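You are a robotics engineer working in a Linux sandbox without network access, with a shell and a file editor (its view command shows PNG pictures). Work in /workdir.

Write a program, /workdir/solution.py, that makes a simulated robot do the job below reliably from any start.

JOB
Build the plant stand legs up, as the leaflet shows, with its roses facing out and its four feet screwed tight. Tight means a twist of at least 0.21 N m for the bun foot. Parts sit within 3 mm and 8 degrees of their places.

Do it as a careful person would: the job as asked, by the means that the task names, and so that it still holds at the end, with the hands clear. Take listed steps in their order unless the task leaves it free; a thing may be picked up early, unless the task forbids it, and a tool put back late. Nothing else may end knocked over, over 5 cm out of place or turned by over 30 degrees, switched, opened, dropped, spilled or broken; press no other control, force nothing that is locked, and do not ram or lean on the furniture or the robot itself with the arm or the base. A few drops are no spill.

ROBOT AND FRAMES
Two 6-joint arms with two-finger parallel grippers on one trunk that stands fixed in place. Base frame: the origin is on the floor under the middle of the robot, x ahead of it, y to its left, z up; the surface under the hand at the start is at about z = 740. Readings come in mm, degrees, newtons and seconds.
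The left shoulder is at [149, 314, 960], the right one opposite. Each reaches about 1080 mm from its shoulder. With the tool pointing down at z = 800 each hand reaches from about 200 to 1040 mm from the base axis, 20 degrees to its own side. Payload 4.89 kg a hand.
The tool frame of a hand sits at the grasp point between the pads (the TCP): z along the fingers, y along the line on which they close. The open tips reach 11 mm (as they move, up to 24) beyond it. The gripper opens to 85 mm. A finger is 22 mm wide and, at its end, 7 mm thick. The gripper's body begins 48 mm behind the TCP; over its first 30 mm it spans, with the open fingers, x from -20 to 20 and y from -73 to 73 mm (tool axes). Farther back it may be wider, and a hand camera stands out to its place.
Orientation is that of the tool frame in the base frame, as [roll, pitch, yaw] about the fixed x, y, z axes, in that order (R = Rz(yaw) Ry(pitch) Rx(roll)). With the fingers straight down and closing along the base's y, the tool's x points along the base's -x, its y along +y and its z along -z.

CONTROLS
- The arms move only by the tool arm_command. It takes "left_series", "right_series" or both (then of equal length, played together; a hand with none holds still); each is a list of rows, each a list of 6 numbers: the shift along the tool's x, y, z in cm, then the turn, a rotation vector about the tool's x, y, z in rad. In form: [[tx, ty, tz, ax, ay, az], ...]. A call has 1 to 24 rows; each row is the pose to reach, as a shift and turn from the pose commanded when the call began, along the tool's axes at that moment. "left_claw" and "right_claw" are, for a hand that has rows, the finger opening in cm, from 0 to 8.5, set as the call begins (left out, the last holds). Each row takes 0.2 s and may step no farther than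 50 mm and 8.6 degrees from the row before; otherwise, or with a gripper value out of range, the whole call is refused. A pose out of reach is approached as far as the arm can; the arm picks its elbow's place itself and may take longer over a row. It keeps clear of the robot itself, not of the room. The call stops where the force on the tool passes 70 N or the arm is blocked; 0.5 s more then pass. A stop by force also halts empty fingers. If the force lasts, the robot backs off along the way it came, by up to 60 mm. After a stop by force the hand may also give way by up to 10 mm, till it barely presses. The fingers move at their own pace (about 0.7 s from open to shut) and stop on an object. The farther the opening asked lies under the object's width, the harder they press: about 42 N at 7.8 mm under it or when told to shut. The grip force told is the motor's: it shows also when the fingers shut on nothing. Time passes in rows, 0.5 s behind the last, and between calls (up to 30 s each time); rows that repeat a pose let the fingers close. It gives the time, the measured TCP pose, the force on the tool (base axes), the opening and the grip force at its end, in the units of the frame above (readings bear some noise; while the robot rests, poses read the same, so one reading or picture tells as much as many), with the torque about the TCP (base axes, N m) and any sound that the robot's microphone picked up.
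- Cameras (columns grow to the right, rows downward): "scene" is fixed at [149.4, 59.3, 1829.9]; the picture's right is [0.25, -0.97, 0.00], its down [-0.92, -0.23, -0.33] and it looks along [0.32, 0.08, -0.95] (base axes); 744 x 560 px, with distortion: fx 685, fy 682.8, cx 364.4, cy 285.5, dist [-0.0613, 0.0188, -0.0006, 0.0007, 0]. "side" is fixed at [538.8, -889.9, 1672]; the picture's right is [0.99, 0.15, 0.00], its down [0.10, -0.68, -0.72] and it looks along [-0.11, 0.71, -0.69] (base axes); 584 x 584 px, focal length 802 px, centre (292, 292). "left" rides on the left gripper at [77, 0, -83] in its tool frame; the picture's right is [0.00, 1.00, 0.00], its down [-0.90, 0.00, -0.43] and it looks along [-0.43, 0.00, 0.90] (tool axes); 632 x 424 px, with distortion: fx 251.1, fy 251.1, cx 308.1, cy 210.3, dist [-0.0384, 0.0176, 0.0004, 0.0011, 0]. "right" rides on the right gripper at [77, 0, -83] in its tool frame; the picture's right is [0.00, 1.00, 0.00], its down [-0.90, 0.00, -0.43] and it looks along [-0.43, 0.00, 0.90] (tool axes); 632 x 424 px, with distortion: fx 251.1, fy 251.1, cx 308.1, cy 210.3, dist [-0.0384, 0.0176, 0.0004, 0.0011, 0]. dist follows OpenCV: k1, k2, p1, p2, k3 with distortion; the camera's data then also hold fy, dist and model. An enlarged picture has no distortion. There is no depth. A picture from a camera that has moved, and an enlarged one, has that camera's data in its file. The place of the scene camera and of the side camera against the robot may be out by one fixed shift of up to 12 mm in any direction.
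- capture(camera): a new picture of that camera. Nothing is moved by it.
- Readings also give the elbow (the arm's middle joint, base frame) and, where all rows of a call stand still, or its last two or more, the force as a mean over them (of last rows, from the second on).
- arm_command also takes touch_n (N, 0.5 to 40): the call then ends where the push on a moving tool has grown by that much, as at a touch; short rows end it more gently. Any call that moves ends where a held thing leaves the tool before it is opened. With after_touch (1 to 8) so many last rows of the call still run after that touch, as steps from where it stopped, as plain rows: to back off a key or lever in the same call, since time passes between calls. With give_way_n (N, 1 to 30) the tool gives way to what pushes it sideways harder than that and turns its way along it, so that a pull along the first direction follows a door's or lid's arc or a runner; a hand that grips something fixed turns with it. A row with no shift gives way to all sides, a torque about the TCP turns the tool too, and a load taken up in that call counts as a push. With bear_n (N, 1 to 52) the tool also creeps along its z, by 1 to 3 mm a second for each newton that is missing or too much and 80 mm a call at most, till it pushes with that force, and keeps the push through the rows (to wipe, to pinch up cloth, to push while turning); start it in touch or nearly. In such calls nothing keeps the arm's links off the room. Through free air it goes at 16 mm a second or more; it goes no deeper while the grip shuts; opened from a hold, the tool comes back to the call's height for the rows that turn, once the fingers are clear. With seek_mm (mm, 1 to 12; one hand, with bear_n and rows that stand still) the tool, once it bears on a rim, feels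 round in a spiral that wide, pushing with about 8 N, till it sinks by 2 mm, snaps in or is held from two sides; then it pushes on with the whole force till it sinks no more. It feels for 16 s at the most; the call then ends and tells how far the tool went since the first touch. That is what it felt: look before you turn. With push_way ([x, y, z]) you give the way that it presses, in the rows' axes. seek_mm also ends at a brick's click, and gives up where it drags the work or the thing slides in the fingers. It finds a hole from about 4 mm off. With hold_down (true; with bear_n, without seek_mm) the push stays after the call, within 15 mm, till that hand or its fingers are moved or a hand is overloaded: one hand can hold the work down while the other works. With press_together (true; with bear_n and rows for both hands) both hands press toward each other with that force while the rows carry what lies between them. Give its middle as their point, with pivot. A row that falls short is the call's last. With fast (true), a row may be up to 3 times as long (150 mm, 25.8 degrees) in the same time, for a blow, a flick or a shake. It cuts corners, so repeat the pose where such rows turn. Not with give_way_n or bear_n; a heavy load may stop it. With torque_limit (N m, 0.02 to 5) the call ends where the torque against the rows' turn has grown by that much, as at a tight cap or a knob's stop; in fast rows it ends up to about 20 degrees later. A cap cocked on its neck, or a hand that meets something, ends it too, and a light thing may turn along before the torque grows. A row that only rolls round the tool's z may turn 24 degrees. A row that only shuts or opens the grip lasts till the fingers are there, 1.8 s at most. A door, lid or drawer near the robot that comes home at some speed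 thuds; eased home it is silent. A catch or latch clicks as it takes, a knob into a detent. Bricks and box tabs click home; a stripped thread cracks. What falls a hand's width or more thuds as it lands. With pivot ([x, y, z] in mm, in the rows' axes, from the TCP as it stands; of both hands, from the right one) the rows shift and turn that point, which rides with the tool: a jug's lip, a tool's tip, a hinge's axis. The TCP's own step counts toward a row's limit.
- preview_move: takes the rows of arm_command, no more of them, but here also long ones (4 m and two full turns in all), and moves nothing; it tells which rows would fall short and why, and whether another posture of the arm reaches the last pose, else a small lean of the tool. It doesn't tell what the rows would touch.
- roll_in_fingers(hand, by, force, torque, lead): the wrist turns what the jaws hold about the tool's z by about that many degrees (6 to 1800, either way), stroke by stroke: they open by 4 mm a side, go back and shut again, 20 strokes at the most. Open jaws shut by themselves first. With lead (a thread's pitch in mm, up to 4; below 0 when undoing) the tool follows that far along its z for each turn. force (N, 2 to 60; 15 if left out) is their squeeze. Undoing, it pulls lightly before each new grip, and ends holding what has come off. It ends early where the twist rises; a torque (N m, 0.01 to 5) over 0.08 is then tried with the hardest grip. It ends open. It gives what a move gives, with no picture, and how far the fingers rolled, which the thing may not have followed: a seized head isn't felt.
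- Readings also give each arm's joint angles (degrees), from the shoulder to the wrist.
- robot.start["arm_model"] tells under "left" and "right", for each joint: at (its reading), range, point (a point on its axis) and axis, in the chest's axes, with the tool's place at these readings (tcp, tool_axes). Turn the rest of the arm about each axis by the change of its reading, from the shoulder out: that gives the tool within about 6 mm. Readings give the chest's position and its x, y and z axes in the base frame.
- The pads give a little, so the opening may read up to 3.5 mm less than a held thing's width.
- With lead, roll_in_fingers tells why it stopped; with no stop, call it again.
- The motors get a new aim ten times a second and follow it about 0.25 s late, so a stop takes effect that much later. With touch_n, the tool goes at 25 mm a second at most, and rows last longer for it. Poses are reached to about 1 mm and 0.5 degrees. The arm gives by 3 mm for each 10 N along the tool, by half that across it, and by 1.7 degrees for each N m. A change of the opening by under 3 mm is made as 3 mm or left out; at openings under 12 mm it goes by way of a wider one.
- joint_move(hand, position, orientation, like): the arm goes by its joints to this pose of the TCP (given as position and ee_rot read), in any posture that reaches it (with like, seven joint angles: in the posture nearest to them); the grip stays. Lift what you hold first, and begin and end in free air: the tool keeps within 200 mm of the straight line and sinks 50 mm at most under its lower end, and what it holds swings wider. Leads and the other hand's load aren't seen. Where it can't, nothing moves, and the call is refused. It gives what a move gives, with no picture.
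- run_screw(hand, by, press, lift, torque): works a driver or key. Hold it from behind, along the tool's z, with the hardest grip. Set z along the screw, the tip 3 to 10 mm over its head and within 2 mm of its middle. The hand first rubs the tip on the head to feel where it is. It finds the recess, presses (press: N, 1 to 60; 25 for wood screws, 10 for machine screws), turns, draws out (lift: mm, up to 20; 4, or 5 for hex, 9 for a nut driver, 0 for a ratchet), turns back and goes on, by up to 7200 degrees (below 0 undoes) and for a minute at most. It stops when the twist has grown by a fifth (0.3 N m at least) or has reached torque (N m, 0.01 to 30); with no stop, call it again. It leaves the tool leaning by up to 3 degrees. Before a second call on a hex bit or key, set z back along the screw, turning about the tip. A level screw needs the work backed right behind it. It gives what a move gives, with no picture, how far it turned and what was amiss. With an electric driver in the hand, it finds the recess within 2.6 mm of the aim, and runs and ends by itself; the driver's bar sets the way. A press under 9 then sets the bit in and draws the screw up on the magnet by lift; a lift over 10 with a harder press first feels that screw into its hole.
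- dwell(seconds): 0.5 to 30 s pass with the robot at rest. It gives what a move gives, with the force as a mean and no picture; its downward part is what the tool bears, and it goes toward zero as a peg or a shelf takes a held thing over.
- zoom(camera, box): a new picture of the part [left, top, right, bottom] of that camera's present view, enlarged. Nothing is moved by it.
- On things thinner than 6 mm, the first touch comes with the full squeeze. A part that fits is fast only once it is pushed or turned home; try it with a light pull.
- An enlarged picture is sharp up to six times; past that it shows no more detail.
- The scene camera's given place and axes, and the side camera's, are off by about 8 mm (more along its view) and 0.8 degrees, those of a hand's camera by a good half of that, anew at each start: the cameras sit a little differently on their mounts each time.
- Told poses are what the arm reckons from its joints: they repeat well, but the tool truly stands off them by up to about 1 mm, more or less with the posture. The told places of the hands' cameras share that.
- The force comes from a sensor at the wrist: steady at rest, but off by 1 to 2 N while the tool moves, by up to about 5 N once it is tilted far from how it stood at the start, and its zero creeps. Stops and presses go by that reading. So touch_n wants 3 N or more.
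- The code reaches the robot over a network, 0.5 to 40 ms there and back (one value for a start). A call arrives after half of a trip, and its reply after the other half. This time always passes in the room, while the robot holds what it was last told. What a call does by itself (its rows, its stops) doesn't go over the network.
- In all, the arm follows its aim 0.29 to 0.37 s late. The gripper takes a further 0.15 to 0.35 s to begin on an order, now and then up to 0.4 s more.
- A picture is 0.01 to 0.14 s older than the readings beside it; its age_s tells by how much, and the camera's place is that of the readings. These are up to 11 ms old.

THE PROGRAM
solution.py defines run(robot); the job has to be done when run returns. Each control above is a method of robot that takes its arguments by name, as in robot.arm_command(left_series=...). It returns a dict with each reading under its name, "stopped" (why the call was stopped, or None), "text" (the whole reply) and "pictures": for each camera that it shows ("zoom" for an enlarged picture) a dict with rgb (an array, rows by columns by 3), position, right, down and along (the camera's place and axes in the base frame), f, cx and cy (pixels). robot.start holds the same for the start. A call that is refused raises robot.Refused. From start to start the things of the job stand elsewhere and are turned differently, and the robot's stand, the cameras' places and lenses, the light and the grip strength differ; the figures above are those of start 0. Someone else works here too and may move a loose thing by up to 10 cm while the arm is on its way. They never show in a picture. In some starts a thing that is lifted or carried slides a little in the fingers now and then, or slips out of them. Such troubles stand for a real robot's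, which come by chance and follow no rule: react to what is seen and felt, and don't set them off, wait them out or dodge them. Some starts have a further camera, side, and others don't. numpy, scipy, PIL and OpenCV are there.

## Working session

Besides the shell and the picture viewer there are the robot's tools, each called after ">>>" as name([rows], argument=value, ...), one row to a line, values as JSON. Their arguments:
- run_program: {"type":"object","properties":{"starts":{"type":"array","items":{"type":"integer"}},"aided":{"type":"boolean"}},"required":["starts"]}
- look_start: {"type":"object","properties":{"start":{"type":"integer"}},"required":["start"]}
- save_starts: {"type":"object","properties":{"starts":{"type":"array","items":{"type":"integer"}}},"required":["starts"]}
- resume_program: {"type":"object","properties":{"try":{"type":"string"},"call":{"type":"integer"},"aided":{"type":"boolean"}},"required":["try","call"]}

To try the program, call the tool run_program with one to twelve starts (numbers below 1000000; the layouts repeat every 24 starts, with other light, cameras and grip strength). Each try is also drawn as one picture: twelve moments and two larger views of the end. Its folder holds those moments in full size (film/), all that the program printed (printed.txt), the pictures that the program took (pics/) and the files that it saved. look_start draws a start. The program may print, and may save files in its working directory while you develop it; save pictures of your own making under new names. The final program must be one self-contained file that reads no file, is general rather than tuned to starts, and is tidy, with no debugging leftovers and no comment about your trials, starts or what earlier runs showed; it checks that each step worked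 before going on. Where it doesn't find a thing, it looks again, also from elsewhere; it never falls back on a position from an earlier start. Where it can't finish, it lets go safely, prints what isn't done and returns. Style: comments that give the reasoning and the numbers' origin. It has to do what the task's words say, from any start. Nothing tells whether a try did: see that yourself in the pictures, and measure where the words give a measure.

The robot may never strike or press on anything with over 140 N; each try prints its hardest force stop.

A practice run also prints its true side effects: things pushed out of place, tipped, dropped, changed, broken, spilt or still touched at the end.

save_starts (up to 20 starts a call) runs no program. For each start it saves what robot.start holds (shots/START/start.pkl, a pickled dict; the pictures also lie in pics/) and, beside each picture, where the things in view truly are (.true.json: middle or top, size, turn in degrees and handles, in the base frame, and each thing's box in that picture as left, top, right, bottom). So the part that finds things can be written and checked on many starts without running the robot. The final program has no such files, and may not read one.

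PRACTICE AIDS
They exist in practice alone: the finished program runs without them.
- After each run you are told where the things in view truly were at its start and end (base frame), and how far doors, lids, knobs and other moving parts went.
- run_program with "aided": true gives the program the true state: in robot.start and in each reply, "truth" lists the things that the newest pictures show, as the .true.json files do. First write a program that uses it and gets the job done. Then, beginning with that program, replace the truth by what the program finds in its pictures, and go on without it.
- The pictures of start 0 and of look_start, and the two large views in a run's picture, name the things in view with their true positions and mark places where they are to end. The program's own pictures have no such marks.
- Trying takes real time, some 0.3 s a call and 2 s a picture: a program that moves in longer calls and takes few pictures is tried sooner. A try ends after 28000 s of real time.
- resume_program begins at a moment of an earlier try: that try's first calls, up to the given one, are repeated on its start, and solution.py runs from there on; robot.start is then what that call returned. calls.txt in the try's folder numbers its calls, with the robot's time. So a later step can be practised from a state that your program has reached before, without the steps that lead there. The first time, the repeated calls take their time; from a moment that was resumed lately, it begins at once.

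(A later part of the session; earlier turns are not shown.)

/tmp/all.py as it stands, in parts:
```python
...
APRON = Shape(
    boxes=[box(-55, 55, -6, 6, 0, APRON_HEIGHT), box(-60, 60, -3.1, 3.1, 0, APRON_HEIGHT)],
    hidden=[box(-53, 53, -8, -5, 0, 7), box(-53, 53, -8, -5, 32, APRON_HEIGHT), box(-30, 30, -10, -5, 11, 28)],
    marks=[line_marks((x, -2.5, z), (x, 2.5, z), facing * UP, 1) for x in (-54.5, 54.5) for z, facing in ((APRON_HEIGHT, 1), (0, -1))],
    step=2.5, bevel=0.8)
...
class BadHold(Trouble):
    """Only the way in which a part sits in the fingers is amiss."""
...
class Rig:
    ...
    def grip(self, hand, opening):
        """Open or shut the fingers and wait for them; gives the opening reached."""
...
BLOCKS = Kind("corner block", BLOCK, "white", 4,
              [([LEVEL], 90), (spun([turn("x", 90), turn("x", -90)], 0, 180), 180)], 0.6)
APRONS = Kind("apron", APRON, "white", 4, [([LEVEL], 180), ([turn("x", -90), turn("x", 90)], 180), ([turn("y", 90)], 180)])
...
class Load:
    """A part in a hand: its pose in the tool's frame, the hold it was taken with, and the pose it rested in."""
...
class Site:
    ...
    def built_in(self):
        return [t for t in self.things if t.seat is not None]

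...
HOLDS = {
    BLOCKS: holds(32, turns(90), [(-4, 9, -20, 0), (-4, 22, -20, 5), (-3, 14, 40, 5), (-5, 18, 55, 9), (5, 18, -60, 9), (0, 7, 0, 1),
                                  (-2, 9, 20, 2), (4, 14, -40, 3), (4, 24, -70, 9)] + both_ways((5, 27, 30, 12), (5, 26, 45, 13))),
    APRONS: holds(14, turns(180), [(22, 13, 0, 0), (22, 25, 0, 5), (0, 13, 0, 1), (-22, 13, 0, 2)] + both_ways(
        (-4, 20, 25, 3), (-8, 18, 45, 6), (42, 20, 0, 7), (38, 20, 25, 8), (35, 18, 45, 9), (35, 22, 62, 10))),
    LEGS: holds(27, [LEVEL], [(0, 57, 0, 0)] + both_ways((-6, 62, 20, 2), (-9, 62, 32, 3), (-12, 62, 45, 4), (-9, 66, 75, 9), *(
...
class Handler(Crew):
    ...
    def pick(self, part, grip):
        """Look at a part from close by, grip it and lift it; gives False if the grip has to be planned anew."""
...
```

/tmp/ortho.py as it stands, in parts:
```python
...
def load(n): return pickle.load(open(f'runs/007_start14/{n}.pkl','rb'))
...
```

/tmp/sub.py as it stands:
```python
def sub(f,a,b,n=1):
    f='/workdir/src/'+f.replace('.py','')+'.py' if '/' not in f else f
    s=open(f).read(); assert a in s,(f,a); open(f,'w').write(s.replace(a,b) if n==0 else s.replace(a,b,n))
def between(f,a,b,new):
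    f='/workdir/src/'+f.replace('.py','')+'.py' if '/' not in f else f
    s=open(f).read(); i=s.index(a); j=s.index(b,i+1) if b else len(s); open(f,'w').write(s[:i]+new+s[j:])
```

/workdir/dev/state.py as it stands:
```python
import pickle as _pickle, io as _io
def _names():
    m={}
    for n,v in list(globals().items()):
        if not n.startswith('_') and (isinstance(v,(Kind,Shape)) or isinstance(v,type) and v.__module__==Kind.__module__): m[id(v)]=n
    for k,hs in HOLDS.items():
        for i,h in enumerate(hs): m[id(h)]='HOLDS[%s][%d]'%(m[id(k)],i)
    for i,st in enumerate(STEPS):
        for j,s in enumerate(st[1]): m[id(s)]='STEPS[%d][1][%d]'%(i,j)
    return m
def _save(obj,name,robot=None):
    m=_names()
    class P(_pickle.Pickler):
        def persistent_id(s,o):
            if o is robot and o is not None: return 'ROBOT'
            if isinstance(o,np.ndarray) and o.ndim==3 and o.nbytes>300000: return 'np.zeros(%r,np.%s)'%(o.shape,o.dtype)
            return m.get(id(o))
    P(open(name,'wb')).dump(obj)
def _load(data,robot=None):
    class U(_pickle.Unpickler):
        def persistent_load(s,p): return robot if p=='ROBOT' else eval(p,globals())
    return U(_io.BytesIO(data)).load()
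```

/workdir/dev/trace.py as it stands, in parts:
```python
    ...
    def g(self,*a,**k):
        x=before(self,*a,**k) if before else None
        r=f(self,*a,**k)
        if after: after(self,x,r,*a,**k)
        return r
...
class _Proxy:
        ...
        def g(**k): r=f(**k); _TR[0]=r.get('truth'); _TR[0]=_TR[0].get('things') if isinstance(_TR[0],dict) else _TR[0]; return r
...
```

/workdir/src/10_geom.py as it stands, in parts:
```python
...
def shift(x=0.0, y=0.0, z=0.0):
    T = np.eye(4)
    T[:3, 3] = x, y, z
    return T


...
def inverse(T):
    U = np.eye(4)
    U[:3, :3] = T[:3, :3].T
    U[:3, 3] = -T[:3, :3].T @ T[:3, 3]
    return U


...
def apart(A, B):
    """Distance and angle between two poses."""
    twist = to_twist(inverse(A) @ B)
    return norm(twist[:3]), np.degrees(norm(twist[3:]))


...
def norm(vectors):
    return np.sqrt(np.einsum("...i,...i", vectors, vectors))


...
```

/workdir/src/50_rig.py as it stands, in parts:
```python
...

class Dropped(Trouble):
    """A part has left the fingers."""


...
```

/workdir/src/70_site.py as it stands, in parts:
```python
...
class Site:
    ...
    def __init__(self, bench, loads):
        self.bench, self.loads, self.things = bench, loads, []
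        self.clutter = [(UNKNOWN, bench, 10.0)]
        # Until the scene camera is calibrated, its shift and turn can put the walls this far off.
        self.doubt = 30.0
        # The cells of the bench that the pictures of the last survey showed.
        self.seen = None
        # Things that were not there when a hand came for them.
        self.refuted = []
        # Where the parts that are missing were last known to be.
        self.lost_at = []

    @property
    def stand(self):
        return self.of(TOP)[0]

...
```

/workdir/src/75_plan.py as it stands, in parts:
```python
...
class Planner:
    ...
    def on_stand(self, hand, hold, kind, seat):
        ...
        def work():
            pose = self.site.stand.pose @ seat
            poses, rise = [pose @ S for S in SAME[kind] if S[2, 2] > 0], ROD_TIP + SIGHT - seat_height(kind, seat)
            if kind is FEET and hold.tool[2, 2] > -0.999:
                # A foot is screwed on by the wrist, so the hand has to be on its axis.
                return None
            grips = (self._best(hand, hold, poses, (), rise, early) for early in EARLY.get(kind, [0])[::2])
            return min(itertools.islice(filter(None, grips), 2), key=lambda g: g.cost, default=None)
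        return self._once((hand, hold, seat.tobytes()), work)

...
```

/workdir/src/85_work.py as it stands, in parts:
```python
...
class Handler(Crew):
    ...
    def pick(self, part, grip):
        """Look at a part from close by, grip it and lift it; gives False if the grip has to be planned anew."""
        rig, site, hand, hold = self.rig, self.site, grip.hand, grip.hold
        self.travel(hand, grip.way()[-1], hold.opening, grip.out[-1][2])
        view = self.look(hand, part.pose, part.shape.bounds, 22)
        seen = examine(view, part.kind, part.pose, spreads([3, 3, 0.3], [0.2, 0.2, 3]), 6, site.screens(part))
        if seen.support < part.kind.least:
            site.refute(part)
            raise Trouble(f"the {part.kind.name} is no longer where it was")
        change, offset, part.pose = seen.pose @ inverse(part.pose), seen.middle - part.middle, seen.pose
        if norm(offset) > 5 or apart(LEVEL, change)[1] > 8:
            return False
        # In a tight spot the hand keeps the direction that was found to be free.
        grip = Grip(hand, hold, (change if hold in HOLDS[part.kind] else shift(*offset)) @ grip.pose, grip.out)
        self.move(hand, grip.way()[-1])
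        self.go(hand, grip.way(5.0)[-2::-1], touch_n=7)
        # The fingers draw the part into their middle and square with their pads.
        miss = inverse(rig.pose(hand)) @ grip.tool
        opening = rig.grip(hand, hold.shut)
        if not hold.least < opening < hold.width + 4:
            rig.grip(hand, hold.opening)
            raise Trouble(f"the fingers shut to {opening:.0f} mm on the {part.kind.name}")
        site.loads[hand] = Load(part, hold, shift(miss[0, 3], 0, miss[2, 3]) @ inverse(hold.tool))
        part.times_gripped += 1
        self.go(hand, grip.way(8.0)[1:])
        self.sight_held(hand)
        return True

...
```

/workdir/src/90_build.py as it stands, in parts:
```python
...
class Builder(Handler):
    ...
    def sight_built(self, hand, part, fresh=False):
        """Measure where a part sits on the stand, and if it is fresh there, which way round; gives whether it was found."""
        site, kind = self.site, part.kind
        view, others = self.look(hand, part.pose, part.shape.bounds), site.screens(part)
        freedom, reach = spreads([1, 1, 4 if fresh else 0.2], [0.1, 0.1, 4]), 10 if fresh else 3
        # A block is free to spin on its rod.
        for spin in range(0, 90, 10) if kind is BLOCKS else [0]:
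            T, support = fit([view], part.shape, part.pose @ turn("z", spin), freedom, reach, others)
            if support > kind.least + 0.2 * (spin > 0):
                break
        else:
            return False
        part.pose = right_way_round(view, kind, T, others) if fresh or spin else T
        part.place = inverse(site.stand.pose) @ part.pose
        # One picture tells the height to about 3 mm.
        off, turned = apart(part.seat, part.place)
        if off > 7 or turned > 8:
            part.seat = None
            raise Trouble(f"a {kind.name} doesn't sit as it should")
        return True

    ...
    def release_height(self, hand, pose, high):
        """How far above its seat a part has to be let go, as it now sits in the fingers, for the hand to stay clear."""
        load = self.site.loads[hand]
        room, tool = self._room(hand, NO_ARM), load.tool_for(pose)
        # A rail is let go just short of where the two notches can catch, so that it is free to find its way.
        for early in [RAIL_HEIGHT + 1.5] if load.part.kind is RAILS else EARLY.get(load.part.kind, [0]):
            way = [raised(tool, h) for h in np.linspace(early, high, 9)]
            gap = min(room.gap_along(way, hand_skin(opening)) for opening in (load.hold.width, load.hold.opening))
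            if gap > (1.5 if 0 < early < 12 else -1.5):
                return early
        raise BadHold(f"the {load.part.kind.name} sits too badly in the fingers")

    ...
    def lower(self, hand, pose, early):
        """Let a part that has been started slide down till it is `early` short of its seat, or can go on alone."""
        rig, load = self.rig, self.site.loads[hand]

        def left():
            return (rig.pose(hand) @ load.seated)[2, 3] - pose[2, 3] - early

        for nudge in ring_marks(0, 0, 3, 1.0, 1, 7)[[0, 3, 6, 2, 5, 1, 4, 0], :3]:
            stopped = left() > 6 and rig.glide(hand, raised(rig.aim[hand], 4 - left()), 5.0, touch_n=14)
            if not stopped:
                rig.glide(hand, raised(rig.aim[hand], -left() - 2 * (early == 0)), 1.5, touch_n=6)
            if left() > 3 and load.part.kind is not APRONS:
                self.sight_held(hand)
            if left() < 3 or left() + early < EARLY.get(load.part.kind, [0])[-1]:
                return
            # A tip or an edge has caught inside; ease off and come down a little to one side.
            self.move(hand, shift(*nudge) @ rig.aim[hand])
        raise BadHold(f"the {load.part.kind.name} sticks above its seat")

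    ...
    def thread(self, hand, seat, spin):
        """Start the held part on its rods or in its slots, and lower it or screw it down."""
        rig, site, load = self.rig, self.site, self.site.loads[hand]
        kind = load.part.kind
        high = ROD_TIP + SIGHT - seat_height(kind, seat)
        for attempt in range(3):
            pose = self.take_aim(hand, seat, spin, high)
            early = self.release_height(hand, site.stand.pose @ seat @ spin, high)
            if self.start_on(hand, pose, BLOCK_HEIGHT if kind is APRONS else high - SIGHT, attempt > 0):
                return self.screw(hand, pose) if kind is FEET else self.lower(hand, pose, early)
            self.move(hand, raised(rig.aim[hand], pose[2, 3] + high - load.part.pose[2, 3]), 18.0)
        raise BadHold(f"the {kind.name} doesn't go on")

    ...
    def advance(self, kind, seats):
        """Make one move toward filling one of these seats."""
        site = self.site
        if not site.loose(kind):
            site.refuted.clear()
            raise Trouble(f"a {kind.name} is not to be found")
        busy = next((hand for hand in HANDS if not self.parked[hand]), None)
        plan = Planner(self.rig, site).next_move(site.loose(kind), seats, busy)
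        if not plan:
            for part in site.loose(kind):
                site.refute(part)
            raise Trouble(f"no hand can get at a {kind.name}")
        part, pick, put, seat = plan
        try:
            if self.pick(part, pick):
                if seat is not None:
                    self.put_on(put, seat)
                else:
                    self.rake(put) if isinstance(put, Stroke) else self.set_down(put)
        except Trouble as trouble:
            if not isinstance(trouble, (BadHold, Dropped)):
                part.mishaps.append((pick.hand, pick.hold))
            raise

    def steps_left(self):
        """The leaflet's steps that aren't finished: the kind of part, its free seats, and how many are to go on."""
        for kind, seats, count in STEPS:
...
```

```bash
cd /workdir; cat src/65_survey*
```

```text
# ---------------------------------------------------------------- finding things in a picture

class Kind:
    """A kind of thing: its shape and paint, how many there are, and the ways in which it can rest.

    A rest is (tilts, period): turns that give about the same outline, and after how many degrees
    about the vertical that outline repeats (0 for a round one). The first rest is the usual one.
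    `least` is the share of its lines that a picture has to show for the thing to count as found.
    """

    def __init__(self, name, shape, paint, count, rests, least=0.5):
        self.name, self.shape, self.paint, self.count, self.least = name, shape, paint, count, least
        self.skin = shape.skin(6)
        self.rests = [([self.resting(T) for T in tilts], period) for tilts, period in rests]

    def resting(self, tilt):
        """The pose, tilted so, that puts the middle over the origin and the lowest point at its height."""
        x, y, _ = apply(tilt, self.shape.middle * [0, 0, 1])
        return shift(-x, -y, -apply(tilt, self.shape.hull)[:, 2].min()) @ tilt

    def nearest_rest(self, pose):
        """The rest that it would most nearly fall into from a pose."""
        return max((T @ S for tilts, _ in self.rests for T in tilts for S in SAME[self]), key=lambda T: T[2, :3] @ pose[2, :3])


class Thing:
    def __init__(self, kind, pose, support=1.0):
        self.kind, self.shape, self.pose, self.support = kind, kind.shape, pose, support
        # Once the thing is built in: where it belongs and where it was seen, in the stand's frame.
        self.seat = self.place = None
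        # How often it has been gripped, and the (hand, hold) of each try that went amiss.
        self.times_gripped, self.mishaps = 0, []
        # Whether it has fallen since it was last seen, and whether it was found leaning on something.
        self.lost = self.askew = False

    @property
    def middle(self):
        return apply(self.pose, self.shape.middle)

    def solid(self, margin):
        return EASEL if self.kind is SHEET else self.shape, self.pose, margin


def turns(step):
    return [turn("z", a) for a in range(0, 360, step)]


def spun(tilts, *angles):
    return [turn("z", a) @ T for T in tilts for a in angles]


LEVEL, FLIPPED = np.eye(4), turn("x", 180)
RAIL_FLIP = shift(z=RAIL_HEIGHT) @ FLIPPED
TOP = Kind("top", STAND, "top", 1, [([LEVEL], 90)])
PEGS = Kind("peg board", PEG_BOARD, "wood", 1, [([LEVEL], 90)], 0.3)
RACKS = Kind("rack", RACK, "wood", 1, [([LEVEL], 180)], 0.25)
SHEET = Kind("leaflet", LEAFLET, "white", 1, [([turn("z", -90) @ turn("x", LEAFLET_SLOPE)], 360)])
BLOCKS = Kind("corner block", BLOCK, "white", 4,
              [([LEVEL], 90), (spun([turn("x", 90), turn("x", -90)], 0, 180), 180)], 0.6)
APRONS = Kind("apron", APRON, "white", 4, [([LEVEL], 180), ([turn("x", -90), turn("x", 90)], 180), ([turn("y", 90)], 180)])
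# A leg lies on its beads, its narrow end 3 degrees down.
LEGS = Kind("leg", LEG, "white", 4, [([LEVEL], 0), (spun([turn("y", 92.5)], 0, 180), 180), ([FLIPPED], 0)], 0.48)
RAILS = Kind("cross rail", RAIL, "green", 2, [([LEVEL, FLIPPED], 180), (spun([turn("x", 90)], 0, 180), 180)])
FEET = Kind("bun foot", FOOT, "white", 4, [([LEVEL], 0), ([FLIPPED], 0), ([turn("y", 90)], 360)], 0.66)
PARTS, LONG = (BLOCKS, APRONS, LEGS, RAILS, FEET), (APRONS, RAILS)
# Turns that leave each part as it was.
SAME = {BLOCKS: [LEVEL, shift(z=BLOCK_HEIGHT) @ turn("z", 90) @ FLIPPED], LEGS: turns(12), FEET: turns(12), RAILS: turns(180),
        APRONS: [LEVEL, shift(z=APRON_HEIGHT) @ turn("y", 180)]}


class TopView:
    """A picture laid out flat on the bench and sorted by paint: +1 is that paint, -1 is not, 0 is not known."""

    CELL, ORIGIN = 1.5, np.array([-30.0, -KIT_WIDTH])

    def __init__(self, view, bench):
        self.view, self.bench = view, bench
        cells = grid(np.arange(-30, BENCH_DEPTH + 30, self.CELL), np.arange(-KIT_WIDTH, 30, self.CELL))
        points = apply(bench, cells)
        self.seen = view.clear(points) & (BENCH.distance(cells - [0, 0, 15]) < -3)
        if view.camera in HANDS:
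            # Far off, a hand's camera sees the bench too coarsely and too flat.
            self.seen &= view.pixel(points) < 2.3
        tone = tones(view.colours(points))
        shade, warmth, green = np.moveaxis(tone - self._top_tone(tone), -1, 0)
        # Measured against the bench: white paint is 0.1 to 0.2 warmer, the top's pine 0.40, the holders' wood 0.54.
        wood, painted = ramp(warmth, 0.25, 0.35), ramp(green, 0.07, 0.13)
        bright = ramp(shade + 1.5 * np.clip(warmth, 0, 0.2), 0.15, 0.45)
        # A white face in the shade is no brighter than the bench, but tinted otherwise.
        shaded = 0.55 * ramp(np.hypot(warmth, 2 * green), 0.04, 0.09)
        paints = {"white": np.maximum(bright * (1 - painted), shaded) * (1 - wood), "green": painted * (1 - wood),
                  "wood": wood, "top": bright * (1 - painted) * ramp(-warmth, -0.56, -0.48)}
        self.paints = {name: np.float32((2 * share - 1) * self.seen) for name, share in paints.items()}
        self.paints["wood"][paints["white"] > 0.5] = 0
        # Shadows darken the bench but hardly tint it.
        self.strange = self.seen & ((shade > 0.3) | (shade < -0.9) | (np.hypot(warmth / 2, green) > 0.1))

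    def _top_tone(self, tone):
        """The tone that the bare bench has round each cell, followed from its shaded parts into the lamp's light."""
        coarse, seen = tone[::4, ::4], self.seen[::4, ::4]
        if not seen.any():
            return tone
        local = usual = np.median(coarse[seen & (coarse[..., 0] <= np.percentile(coarse[seen][:, 0], 30))], 0)
        for darker, brighter in [(-1, 0.3)] + [(-0.35, 0.2)] * 6:
            off = coarse - local
            bare = seen & (norm(off[..., 1:]) < 0.07) & (off[..., 0] > darker) & (off[..., 0] < brighter)
            layers = np.float32(np.dstack([coarse, bare]) * bare[..., None])
            sums = cv2.GaussianBlur(layers, (0, 0), 4) + 0.03 * cv2.GaussianBlur(layers, (0, 0), 15)
            local = (sums[..., :3] + 1e-5 * usual) / (sums[..., 3:] + 1e-5)
        return cv2.resize(local, tone.shape[1::-1])

    def cell(self, points):
        """Row and column at which points show."""
        eye, points = apply(inverse(self.bench), self.view.eye), apply(inverse(self.bench), points)
        flat = eye[:2] + (points[..., :2] - eye[:2]) * eye[2] / np.maximum(eye[2] - points[..., 2:], 20)
        return (flat - self.ORIGIN) / self.CELL

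    def frame(self, cell):
        """A frame on the bench at a row and column."""
        return self.bench @ shift(*(self.ORIGIN + self.CELL * np.array(cell)))

    def draw(self, mask, shape, T, corner=(0, 0)):
        for piece in shape.pieces:
            outline = np.rint(16 * (self.cell(apply(T, piece)) - corner)[:, ::-1]).astype(np.int32)
            cv2.fillConvexPoly(mask, cv2.convexHull(outline), 1, shift=4)
        return mask

    def blank(self, thing):
        """What a known thing covers says nothing about others, but parts do show against bare wood."""
        def outline(shape, border):
            mask = self.draw(np.zeros(self.seen.shape, np.uint8), shape, thing.pose)
            return cv2.dilate(mask, np.ones((border, border), np.uint8)) > 0

        self.paints["wood"][outline(thing.shape, 3)] = 0
        if thing.kind.paint != "wood":
            painted = outline(STAND_RIM if thing.kind is TOP else thing.shape, 3)
            self.paints["white"][painted] = self.paints["green"][painted] = 0
        self.strange &= ~outline(thing.shape, 9)

    def bears_out(self, thing):
        """Whether a thing's outline is filled with its paint, and that paint doesn't go on round it."""
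        inside = self.draw(np.zeros(self.seen.shape, np.uint8), thing.shape, thing.pose)
        rim = cv2.dilate(inside, np.ones((9, 9), np.uint8)) > cv2.dilate(inside, np.ones((5, 5), np.uint8))
        paint = self.paints[thing.kind.paint]
        return paint[inside > 0].sum() > 0.1 * inside.sum() and np.sum(paint[rim] > 0.2) < 0.2 * rim.sum()

    def votes(self, paint, points):
        """What the picture says of the rays through a two-dimensional array of points."""
        cells = np.float32(self.cell(points))
        return cv2.remap(self.paints[paint], cells[..., 1], cells[..., 0], cv2.INTER_LINEAR)

    def suspects(self, kinds):
        """Points at which there is enough unexplained paint for one of these kinds."""
        return [self.frame(bounds.mean(0))[:3, 3] for paint in sorted({kind.paint for kind in kinds})
                for bounds in self.patches(paint, 400) if norm(np.ptp(bounds, axis=0)) * self.CELL < 330]

    def patches(self, paint, least):
        """Bounds (rows, columns) of the patches of a paint that cover at least that area."""
        mask = cv2.morphologyEx(np.uint8(self.paints[paint] > 0.2), cv2.MORPH_OPEN, np.ones((3, 3), np.uint8))
        # Aprons cut the rack into pieces.
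        bridge = 33 if paint == "wood" else 3
        stats = cv2.connectedComponentsWithStats(cv2.dilate(mask, np.ones((bridge, bridge), np.uint8)))[2][1:]
        return [np.array([[y, x], [y + h, x + w]]) for x, y, w, h, area in stats if area * self.CELL ** 2 >= least]

    def match(self, kind, tilt, yaws, bounds):
        """The pose at which a thing's outline best covers its paint within bounds, and a merit up to 1."""
        middle, best = bounds.mean(0), (-1.0, None)
        for yaw in yaws:
            T = self.frame(middle) @ turn("z", yaw) @ tilt
            cells = self.cell(apply(T, kind.shape.hull))
            corner = np.floor(cells.min(0)) - 3
            inside = self.draw(np.zeros(np.int32(cells.max(0) - corner) + 5, np.uint8), kind.shape, T, corner)
            rim = cv2.dilate(inside, np.ones((5, 5), np.uint8)) - inside
            # The outline may slide till its middle is at the bounds' edge; a rim of other colours counts for it.
            size = np.array(inside.shape)
            low, high = bounds[0] - size // 2, bounds[1] + size // 2 + 1
            window = cv2.getRectSubPix(self.paints[kind.paint], tuple((high - low)[::-1].tolist()),
                                       tuple(((low + high - 1) / 2)[::-1].tolist()))
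            template = np.float32(0.7 * inside / inside.sum() - 0.3 * rim / rim.sum())
            _, merit, _, at = cv2.minMaxLoc(cv2.matchTemplate(window, template, cv2.TM_CCORR))
            if merit > best[0]:
                best = merit, self.frame(middle + low + at[::-1] - corner) @ turn("z", yaw)
        return best


def yaws_for(kind, period):
    """Yaws so close that the ends of the thing are never more than 3 mm off."""
    return np.linspace(0, period, int(np.radians(period) * kind.shape.radius / 6) + 1, endpoint=False)


def lying_freedom(mm, degrees):
    """A thing on a level surface can shift along it and turn about the vertical."""
    return spreads([mm, mm, 0.2], [0.1, 0.1, degrees])


def find_things(top, kinds, known, wanted, tumbled=False, refuted=()):
    """Explain the picture's patches, the likeliest first; adds to `known` and gives what it found.

    `wanted` maps each kind to how many are missing. With `tumbled`, rests other than the usual count too.
    `refuted` are things that a closer look has not borne out.
    """
    found, tried, proposals = [], [], {}
    while True:
        offers = []
        for kind in (k for k in kinds if wanted[k] > sum(t.kind is k for t in found)):
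            size = np.sort(np.ptp(kind.shape.bounds, axis=0))
            for bounds in top.patches(kind.paint, 0.3 * size[0] * size[1]):
                if norm(np.ptp(bounds, axis=0)) * top.CELL < 0.45 * size[1 + (size[2] > 100)]:
                    continue
                for n, (tilts, period) in enumerate(kind.rests if tumbled else kind.rests[:1 + (kind is LEGS)]):
                    key = (kind, n, bounds.tobytes())
                    if key not in proposals:
                        proposals[key] = top.match(kind, tilts[0], yaws_for(kind, period), bounds)
                    if proposals[key][0] > 0.25 and key not in tried:
                        offers.append((proposals[key][0], key, tilts, proposals[key][1]))
        if not offers:
            return found
        _, key, tilts, frame = max(offers, key=lambda offer: offer[0])
        # Several kinds may cover the same spot about equally well; their edges decide.
        rivals = [o for o in offers if norm(o[3][:2, 3] - frame[:2, 3]) < 40 and o[0] > proposals[key][0] - 0.15]
        tried += [o[1] for o in rivals]
        thing = max((confirm(top.view, key[0], frame, tilts, known) for _, key, tilts, frame in rivals), key=lambda t: t.support)
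        least = thing.kind.least + 0.25 * any(t.kind is thing.kind and norm(t.middle - thing.middle) < 12 for t in refuted)
        painted = thing.kind not in PARTS or top.bears_out(thing)
        if thing.support > least and painted and not any(overlap(thing, other) for other in known):
            found.append(thing)
            known.append(thing)
            top.blank(thing)
            tried = [k for k in tried if k not in [o[1] for o in rivals] or k[0] is thing.kind]


def overlap(a, b):
    shape, T, _ = b.solid(0.0)
    points = np.vstack([a.kind.skin, a.shape.middle + 0.5 * (a.shape.hull - a.shape.middle)])
    return shape.distance(apply(inverse(T) @ a.pose, points)).min() < -4


def confirm(view, kind, frame, tilts, known):
    """The best edge fit of a thing whose outline shows at this frame on the bench."""
    for base in known:
        if base.kind in (PEGS, RACKS) and kind in PARTS:
            # What would cut into a board stands on it, and so is nearer to the camera than it seemed.
            board, skin = base.shape.boxes[0], apply(inverse(base.pose) @ frame @ tilts[0], kind.skin)
            if np.any(np.all((skin[:, :2] > board[0, :2] + 4) & (skin[:, :2] < board[1, :2] - 4), 1) & (skin[:, 2] < board[1, 2])):
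                ray = view.eye - frame[:3, 3]
                frame = shift(*ray * board[1, 2] / ray[2]) @ frame
                break
    others = screens(known, frame[:3, 3])
    return max((examine(view, kind, frame @ tilt, lying_freedom(4, 6), 5, others) for tilt in tilts), key=lambda t: t.support)


def examine(view, kind, T, freedom, reach, others):
    """Fit a loose thing to its edges, and again if it then proves to be turned the other way round."""
    T, support = fit([view], kind.shape, T, freedom, reach, others)
    turned = right_way_round(view, kind, T, others)
    if apart(T, turned)[1] > 1:
        T, support = fit([view], kind.shape, turned, freedom, 2.5, others)
    return Thing(kind, T, support)


def likely_poses(tops, kind, centre, solids):
    """Poses near a point on the bench in which a part best fills the room that its paint takes in several views."""
    def merits(turned, middles):
        index = np.rint((points @ turned.as_matrix().transpose(0, 2, 1) + middles[:, None] - origin) / step).astype(int)
        return evidence[tuple(np.clip(index, 0, np.array(evidence.shape) - 1).T)].mean(0)

    step, origin, random = 3.0, centre - [180, 180, 6], np.random.default_rng(0)
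    cells = origin + step * np.moveaxis(np.mgrid[:121, :121, :76], 0, -1)
    votes = np.array([top.votes(kind.paint, cells.reshape(121 * 121, -1, 3)) for top in tops])
    # A view that shows something else there outweighs two that show the paint.
    evidence = np.minimum(votes, 2 * votes).mean(0).reshape(cells.shape[:3])
    for shape, T, _ in solids:
        near = (evidence > -1) & (norm(cells - apply(T, shape.middle)) < shape.radius)
        evidence[near] -= 2 * (shape.distance(apply(inverse(T), cells[near])) < -1)
    evidence = np.pad(evidence[1:-1, 1:-1, 1:-1], 1, constant_values=-1)
    if evidence.max() < 0.3:
        return []
    points = 0.92 * (random.choice(kind.skin, 90) - kind.shape.middle)
    levers = np.sqrt(np.mean(norm(points)[:, None] ** 2 - points ** 2, 0))
    # The best of many random poses each climb on by ever smaller random steps.
    turned, middles = Rotation.random(15000, random), random.choice(cells[evidence > 0.6 * evidence.max()], 15000)
    best = np.argsort(-merits(turned, middles))[:40]
    for stride in np.geomspace(8, 0.8, 16):
        steps = stride * random.normal(size=(40 * 60, 6)) * (np.arange(40 * 60) % 60 > 0)[:, None]
        turned = turned[np.repeat(best, 60)] * Rotation.from_rotvec(steps[:, 3:] / levers)
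        middles = middles[np.repeat(best, 60)] + steps[:, :3]
        scores = merits(turned, middles)
        best = 60 * np.arange(40) + scores.reshape(40, 60).argmax(1)
    return [from_twist(np.r_[middles[k], turned[k].as_rotvec()]) @ shift(*-kind.shape.middle)
            for k in best[np.argsort(-scores[best])] if scores[k] > max(0.2, scores.max() - 0.15)]


def find_askew(tops, kind, centre, known):
    """A part that lies on, in or against other things, from several views; or None."""
    views, others = [top.view for top in tops if top.view.camera in HANDS], screens(known, centre)
    solids = [thing.solid(0.0) for thing in known] + [(BENCH, tops[0].bench, 0.0)]
    found = []
    for T in likely_poses(tops, kind, centre, solids)[:20]:
        for reach in (10, 4):
            T, support = fit(views, kind.shape, T, spreads([reach / 2] * 3, [reach] * 3), reach, others)
        found.append(Thing(kind, T, support))
    found = [thing for thing in found if thing.support > kind.least and not any(overlap(thing, other) for other in known)]
    return max(found, key=lambda thing: thing.support, default=None)


def refit_held(views, shape, T, others, mm, degrees, reach):
    """Fit a part that sits between the pads, where it can only slide and turn."""
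    return fit(views, shape, T, spreads([mm, 0.6, mm], [0.4, degrees, 0.4]), reach, others, views[0].tool @ PADS)[0]


def find_held(view, shape, T, others, drops, tips):
    """Look for a part in the fingers at pose T, and where it would be after these drops and tips.

    Gives the share of its lines that show, and its pose.
    """
    def lines(U):
        return Edges(view, shape, U, 1.2, others).lengths(view)

    def merit(U):
        # Nearly half of a wrong pose's lines meet some edge by chance; a pose that hides its lines proves nothing.
        due, shown = lines(U)
        *sideways, rise = ((U @ inverse(T) @ pads) - pads)[:3, 3]
        drop, tip = max(-rise, 0), apart(T, U)[1]
        # A part slides down, not up or sideways, and it tips only as it slides.
        doubt = 0.03 * tip / (1 + 0.4 * drop) + 0.02 * (norm(np.array(sideways)) + max(rise, 0)) + 0.002 * drop
        return (shown - 0.45 * due) / max(expected, 100) - min(doubt, 0.14) + 0.04 * (U is unmoved)

    pads = view.tool @ PADS
    unmoved = best = refit_held([view], shape, T, others, 1.0, 1.0, 2.5)
    expected, shown = lines(unmoved)
    if shown < 0.9 * max(expected, 100):
        starts = (shift(z=-drop) @ pads @ turn("y", tip) @ inverse(pads) @ T for drop in drops for tip in tips)
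        best = max([unmoved] + [refit_held([view], shape, U, others, 2.0, 4.0, 3.5) for U in starts], key=merit)
    due, shown = lines(best)
    return shown / max(due, 100), best


def screens(things, point, *without):
    """The solids that may hide what stands at a point."""
    return [t.solid(0.5) for t in things if t not in without and norm(t.middle - point) < t.shape.radius + 300]


def right_way_round(view, kind, T, others):
    """A part's outline hardly tells where its slots, its rose or its notch are; look at those alone."""
    if kind is BLOCKS and T[2, 2] > 0.7:
        poses = [T @ turn("z", a) for a in (0, 90, 180, 270)]
        return poses[np.argmax([Edges(view, SLOT_RIMS, U, 1.2, others).support() + 0.12 * (U is poses[0]) for U in poses])]
    if kind is APRONS:
        poses = [T, T @ turn("z", 180)]
        return poses[np.argmax([rose_sign(view, U, others) for U in poses])]
    if kind is RAILS and abs(T[2, 2]) > 0.7:
        upright = T if T[2, 2] > 0 else T @ RAIL_FLIP
        notched = shows_notch(view, upright, others)
        return T if notched is None else upright if notched else upright @ RAIL_FLIP
    return T


def rose_sign(view, T, others):
    """Above 0 where the rose's place shows pink, below 0 where it is in plain sight and doesn't."""
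    points = apply(T, np.array(list(itertools.product(range(-6, 7, 2), (-7, -8, -9), range(14, 26, 2)))))
    seen = view.clear(points) & in_sight(view.eye, points, [(APRON_BODY, T, 0.0), *others])
    if seen.sum() < 12:
        return 0.0
    # The rose is 0.25 less green than the white paint round it.
    paint = np.median(tones(view.colours(apply(T, grid(np.arange(-48, 49, 4.0), np.array([-3.0, 3.0]), APRON_HEIGHT))))[..., 2])
    pink = paint - np.percentile(tones(view.colours(points[None, seen]))[0, :, 2], 15)
    return (pink - 0.08) * seen.mean()


def shows_notch(view, T, others):
    """Whether a rail's upper face has steps across it near its middle; None where that is hidden."""
    x = np.arange(-45, 45.1, 0.5)
    points = apply(T, grid(x, np.arange(-4, 5.0), RAIL_HEIGHT))
    middle = (np.abs(x) > 6) & (np.abs(x) < 15)
    seen = view.clear(points[:, 4]) & in_sight(view.eye, points[:, 4], others)
    if not seen[middle].all():
        return None
    shade = tones(view.colours(points))[..., 0].mean(1)
    steps = np.abs(np.roll(shade, 2) - np.roll(shade, -2))
    return steps[middle].max() > 0.04 + 2 * np.median(steps[seen])


def find_top(view, bench):
    """The stand's top; a camera that isn't calibrated yet shows it a little too high, low or tilted."""
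    top = TopView(view, bench)
    area = np.int32((np.array([[80, -KIT_WIDTH + 100], [BACK_ROW - 40, -100]]) - top.ORIGIN) / top.CELL)
    T = top.match(TOP, LEVEL, yaws_for(TOP, 90), area)[1]
    for reach in (8, 3):
        T, support = fit([view], STAND, T, spreads([8, 8, 10], [0.8, 0.8, 4]), reach)
    ray = view.eye - T[:3, 3]
    return Thing(TOP, shift(*T[:3, 3] + ray * (bench[2, 3] - T[2, 3]) / ray[2]) @ turn("z", heading(T[:3, 0])), support)


def find_leaflet(top):
    """The sheet's lower edge: bench in front, white behind it, over the sheet's width."""
    strip = Kind("strip", Shape(hidden=[box(0, 12, -210, 210, 0, 0.1)]), "white", 1, [])
    bounds = np.int32((np.array([[BACK_ROW - 40, -800], [BACK_ROW + 90, -210]]) - top.ORIGIN) / top.CELL)
    _, frame = top.match(strip, LEVEL, np.arange(-10, 11), bounds)
    T = frame @ turn("z", -90) @ turn("x", LEAFLET_SLOPE)
    # Wipe out the printed lines, which would pass for the sheet's edges.
    plain = copy.copy(top.view)
    plain.rgb = cv2.morphologyEx(plain.rgb, cv2.MORPH_CLOSE, np.ones((9, 9), np.uint8))
    for reach in (14, 5):
        T, support = fit([plain], LEAFLET, T, lying_freedom(10, 1.5), reach)
    return Thing(SHEET, T, support)


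def find_clutter(top):
    """Boxes round whatever else stands on the bench."""
    mask = cv2.morphologyEx(np.uint8(top.strange), cv2.MORPH_OPEN, cv2.getStructuringElement(cv2.MORPH_ELLIPSE, (5, 5)))
    boxes = []
    for x, y, w, h, area in cv2.connectedComponentsWithStats(mask)[2][1:]:
        (u0, v0), (u1, v1) = top.ORIGIN + top.CELL * np.array([[y, x], [y + h, x + w]])
        # One view doesn't tell heights: large things in the back row count as leaflets, the rest as jars.
        if area * top.CELL ** 2 > 300:
            boxes.append(box(u0, u1, v0, v1, 0, 265 if u1 > BACK_ROW + 60 and area * top.CELL ** 2 > 4000 else 65))
    return [(Shape(hidden=[b]), top.bench, 3.0) for b in boxes]
```

```bash
cd /workdir; grep -h "aim \[" runs/033_start*/log.txt | awk '{print $NF}' | sort -n | awk '{a[int($1*2)/2]++} END{for(k in a) print k,a[k]}' | sort -n | tr '\n' ';'; python3 - <<'E'
import sys; sys.path.insert(0,'/tmp')
from sub import *
sub('85_work','''        site.loads[hand] = Load(part, hold, shift(miss[0, 3], 0, miss[2, 3]) @ inverse(hold.tool))
''','''        seated = shift(miss[0, 3], 0, miss[2, 3]) @ inverse(hold.tool)
        if hold in HOLDS[APRONS]:
            # An apron's flat back lies on one pad, however far its beads or its rose push the other.
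            seated = seated @ shift(y=opening / 2 - APRON.bounds[1, 1])
        site.loads[hand] = Load(part, hold, seated)
''')
sub('50_rig','''class Dropped(''','''class Stuck(BadHold):
    """Held as it is, a part doesn't go onto its seat."""


class Dropped(''')
sub('90_build','raise BadHold(f"the {load.part.kind.name} sits too badly','raise Stuck(f"the {load.part.kind.name} sits too badly')
sub('90_build','raise BadHold(f"the {load.part.kind.name} sticks above','raise Stuck(f"the {load.part.kind.name} sticks above')
sub('90_build','''raise BadHold(f"the {kind.name} doesn't go on")''','''raise Stuck(f"the {kind.name} doesn't go on")''')
sub('90_build','''            if not isinstance(trouble, (BadHold, Dropped)):
                part.mishaps.append((pick.hand, pick.hold))
            raise
''','''            if not isinstance(trouble, (BadHold, Dropped)):
                part.mishaps.append((pick.hand, pick.hold))
            elif isinstance(trouble, Stuck):
                site.mishaps.append((pick.hand, pick.hold, seat.tobytes()))
            raise
''')
sub('70_site','''        self.lost_at = []

''','''        self.lost_at = []
        # The (hand, hold, seat) of each try in which a part didn't go on.
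        self.mishaps = []

''')
sub('75_plan','''            return min(itertools.islice(filter(None, grips), 2), key=lambda g: g.cost, default=None)
''','''            grip = min(itertools.islice(filter(None, grips), 2), key=lambda g: g.cost, default=None)
            if grip:
                grip.cost += 5 * self.site.mishaps.count((hand, hold, seat.tobytes()))
            return grip
''')
sub('90_build','''        # One picture tells the height to about 3 mm.
        off, turned = apart(part.seat, part.place)
        if off > 7 or turned > 8:
''','''        # One picture tells the height to about 3 mm. A block that has a tongue in a slot can neither turn far nor come off.
        off, turned = apart(part.seat, part.place)
        joined = kind is BLOCKS and any(t.kind is APRONS and norm(t.middle - part.middle) < 90 for t in site.built_in())
        if (off > 7 or turned > 8) and not joined:
''')
E
grep -n "def shift" -A6 src/10_geom.py; sed -n 1,81p src/10_geom.py | head -90
```

```text
11.5 4;12 21;15.5 15;19.5 10;20 2;23 1;24 1;26 5;26.5 7;27 11;30.5 8;31 5;31.5 37;32 9;4:def shift(x=0.0, y=0.0, z=0.0):
5-    T = np.eye(4)
6-    T[:3, 3] = x, y, z
7-    return T
8-
9-
10-def turn(axis, degrees):

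# ---------------------------------------------------------------- poses

def shift(x=0.0, y=0.0, z=0.0):
    T = np.eye(4)
    T[:3, 3] = x, y, z
    return T


def turn(axis, degrees):
    i, j = {"x": (1, 2), "y": (2, 0), "z": (0, 1)}[axis]
    c, s = np.cos(np.radians(degrees)), np.sin(np.radians(degrees))
    T = np.eye(4)
    T[i, i], T[i, j], T[j, i], T[j, j] = c, -s, s, c
    return T


def inverse(T):
    U = np.eye(4)
    U[:3, :3] = T[:3, :3].T
    U[:3, 3] = -T[:3, :3].T @ T[:3, 3]
    return U


def apply(T, points):
    return np.asarray(points, float) @ T[:3, :3].T + T[:3, 3]


def from_twist(twist):
    """Pose from a shift and a rotation vector in radians."""
    T = shift(*twist[:3])
    T[:3, :3] = Rotation.from_rotvec(twist[3:]).as_matrix()
    return T


def to_twist(T):
    return np.r_[T[:3, 3], Rotation.from_matrix(T[:3, :3]).as_rotvec()]


def apart(A, B):
    """Distance and angle between two poses."""
    twist = to_twist(inverse(A) @ B)
    return norm(twist[:3]), np.degrees(norm(twist[3:]))


def blend(A, B, share):
    return A @ from_twist(share * to_twist(inverse(A) @ B))


def straight(start, goal, stride):
    """Poses that lead from one to another in steps of at most that length and 7.5 degrees."""
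    distance, angle = apart(start, goal)
    n = int(max(distance / stride, angle / 7.5)) + 1
    return [blend(start, goal, (k + 1) / n) for k in range(n)]


def heading(vector):
    return np.degrees(np.arctan2(vector[1], vector[0]))


def wrap(degrees, period=360.0):
    return (degrees + period / 2) % period - period / 2


def norm(vectors):
    return np.sqrt(np.einsum("...i,...i", vectors, vectors))


def largest(vectors):
    """The largest of three coordinates; several times as quick as max."""
    return np.maximum(np.maximum(vectors[..., 0], vectors[..., 1]), vectors[..., 2])


def unit(vectors):
    return vectors / np.maximum(norm(vectors), 1e-9)[..., None]


def hand_pose(point, side, lean=0.0):
    """Fingers down at a point, the camera on the heading `side`, the hand leaning toward the camera."""
    return shift(*point) @ turn("z", side) @ turn("y", lean) @ turn("x", 180)
```

```bash
cd /workdir; echo "Site.mishaps=[]" >> dev/state.py; OMP_NUM_THREADS=1 timeout 570 python3 dev/dry.py 2>&1 | cut -c1-330
```

```text
0  T*Bl40(0,2) 16s Bl20(1,4e21) 4s Bl30(1,4e14) Al0(4,3e28) 3s *Ar0(0,5) 5s *Fl-32(1,1) 4s T=52
1  Br20(1,4e21) 4s T=17
2  *Fr-20(7,1) Br20(1,4e21) 4s Br30(2,7e14) T=19
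3  Br20(1,4e21) 4s T=16
4  *Ar0(0,1) 4s *Ll-28(4,1) 5s T=28
5  Bl20(1,4e21) 4s T=22
6  Bl20(1,4e21) 3s *Bl-20(4,1) *Ll-28(1,1) 6s T=27
7  T*Lr38(0,1) 17s T*Br-10(0,0) 18s Br20(1,4e21) 4s T=52
8  Bl20(1,4e21) 5s T*Bl-37(0,1) 20s T*Bl8(0,1) 22s *Ar0(2,0) 3s T=69
9  *Rr0(0,0) 15s *Rr45(8,0) 13s RAKE[-197.0, 10.0, 110.0] *Br20(3,1) T*Br7(0,1) 15s T=59
10  *Rr0(0,0) 23s *Rr45(5,0) 23s RAKE[-207.0, 10.0, 110.0] *Lr-32(1,1) 27s T*Fr34(0,1) 24s T*Br-35(0,1) 17s Br20(1,4e21) 4s *Br0(0,1) 3s T=134
11  Bl20(1,4e21) 4s *Ar0(1,0) 3s T=26
12  Bl20(1,4e21) 3s *Bl20(3,1) T=20
13  T*Fr-26(0,1) 20s Br20(1,4e21) 4s T=38
14  Bl20(1,4e21) 4s T=22
15  T*Bl-9(0,0) 33s Bl20(1,4e21) 5s T=62
16  Bl20(1,4e21) 4s Ll-45(4,1) T=19
17  T*Bl29(0,1) 18s Bl20(1,4e21) 3s Bl30(2,4e14) *Fl20(1,1) 3s T=42
18  Bl20(1,4e21) 4s T*Bl28(0,1) 20s Al0(4,3e28) 4s *Ll-27(1,3) 5s T=48
19  *Bl40(2,1) T=22
20  Bl20(1,4e21) 3s T=17
21  Bl20(1,4e21) 3s *Bl0(3,0) 4s Al0(0,2e14) 3s *Fl-32(1,1) 4s *Fl-20(4,1) 4s T=34
22  Bl20(1,4e21) 3s *Bl-45(5,2) T=23
23  T*Fl7(0,0) 34s Bl20(1,4e21) 3s *Ll-27(1,1) 8s T=58
```

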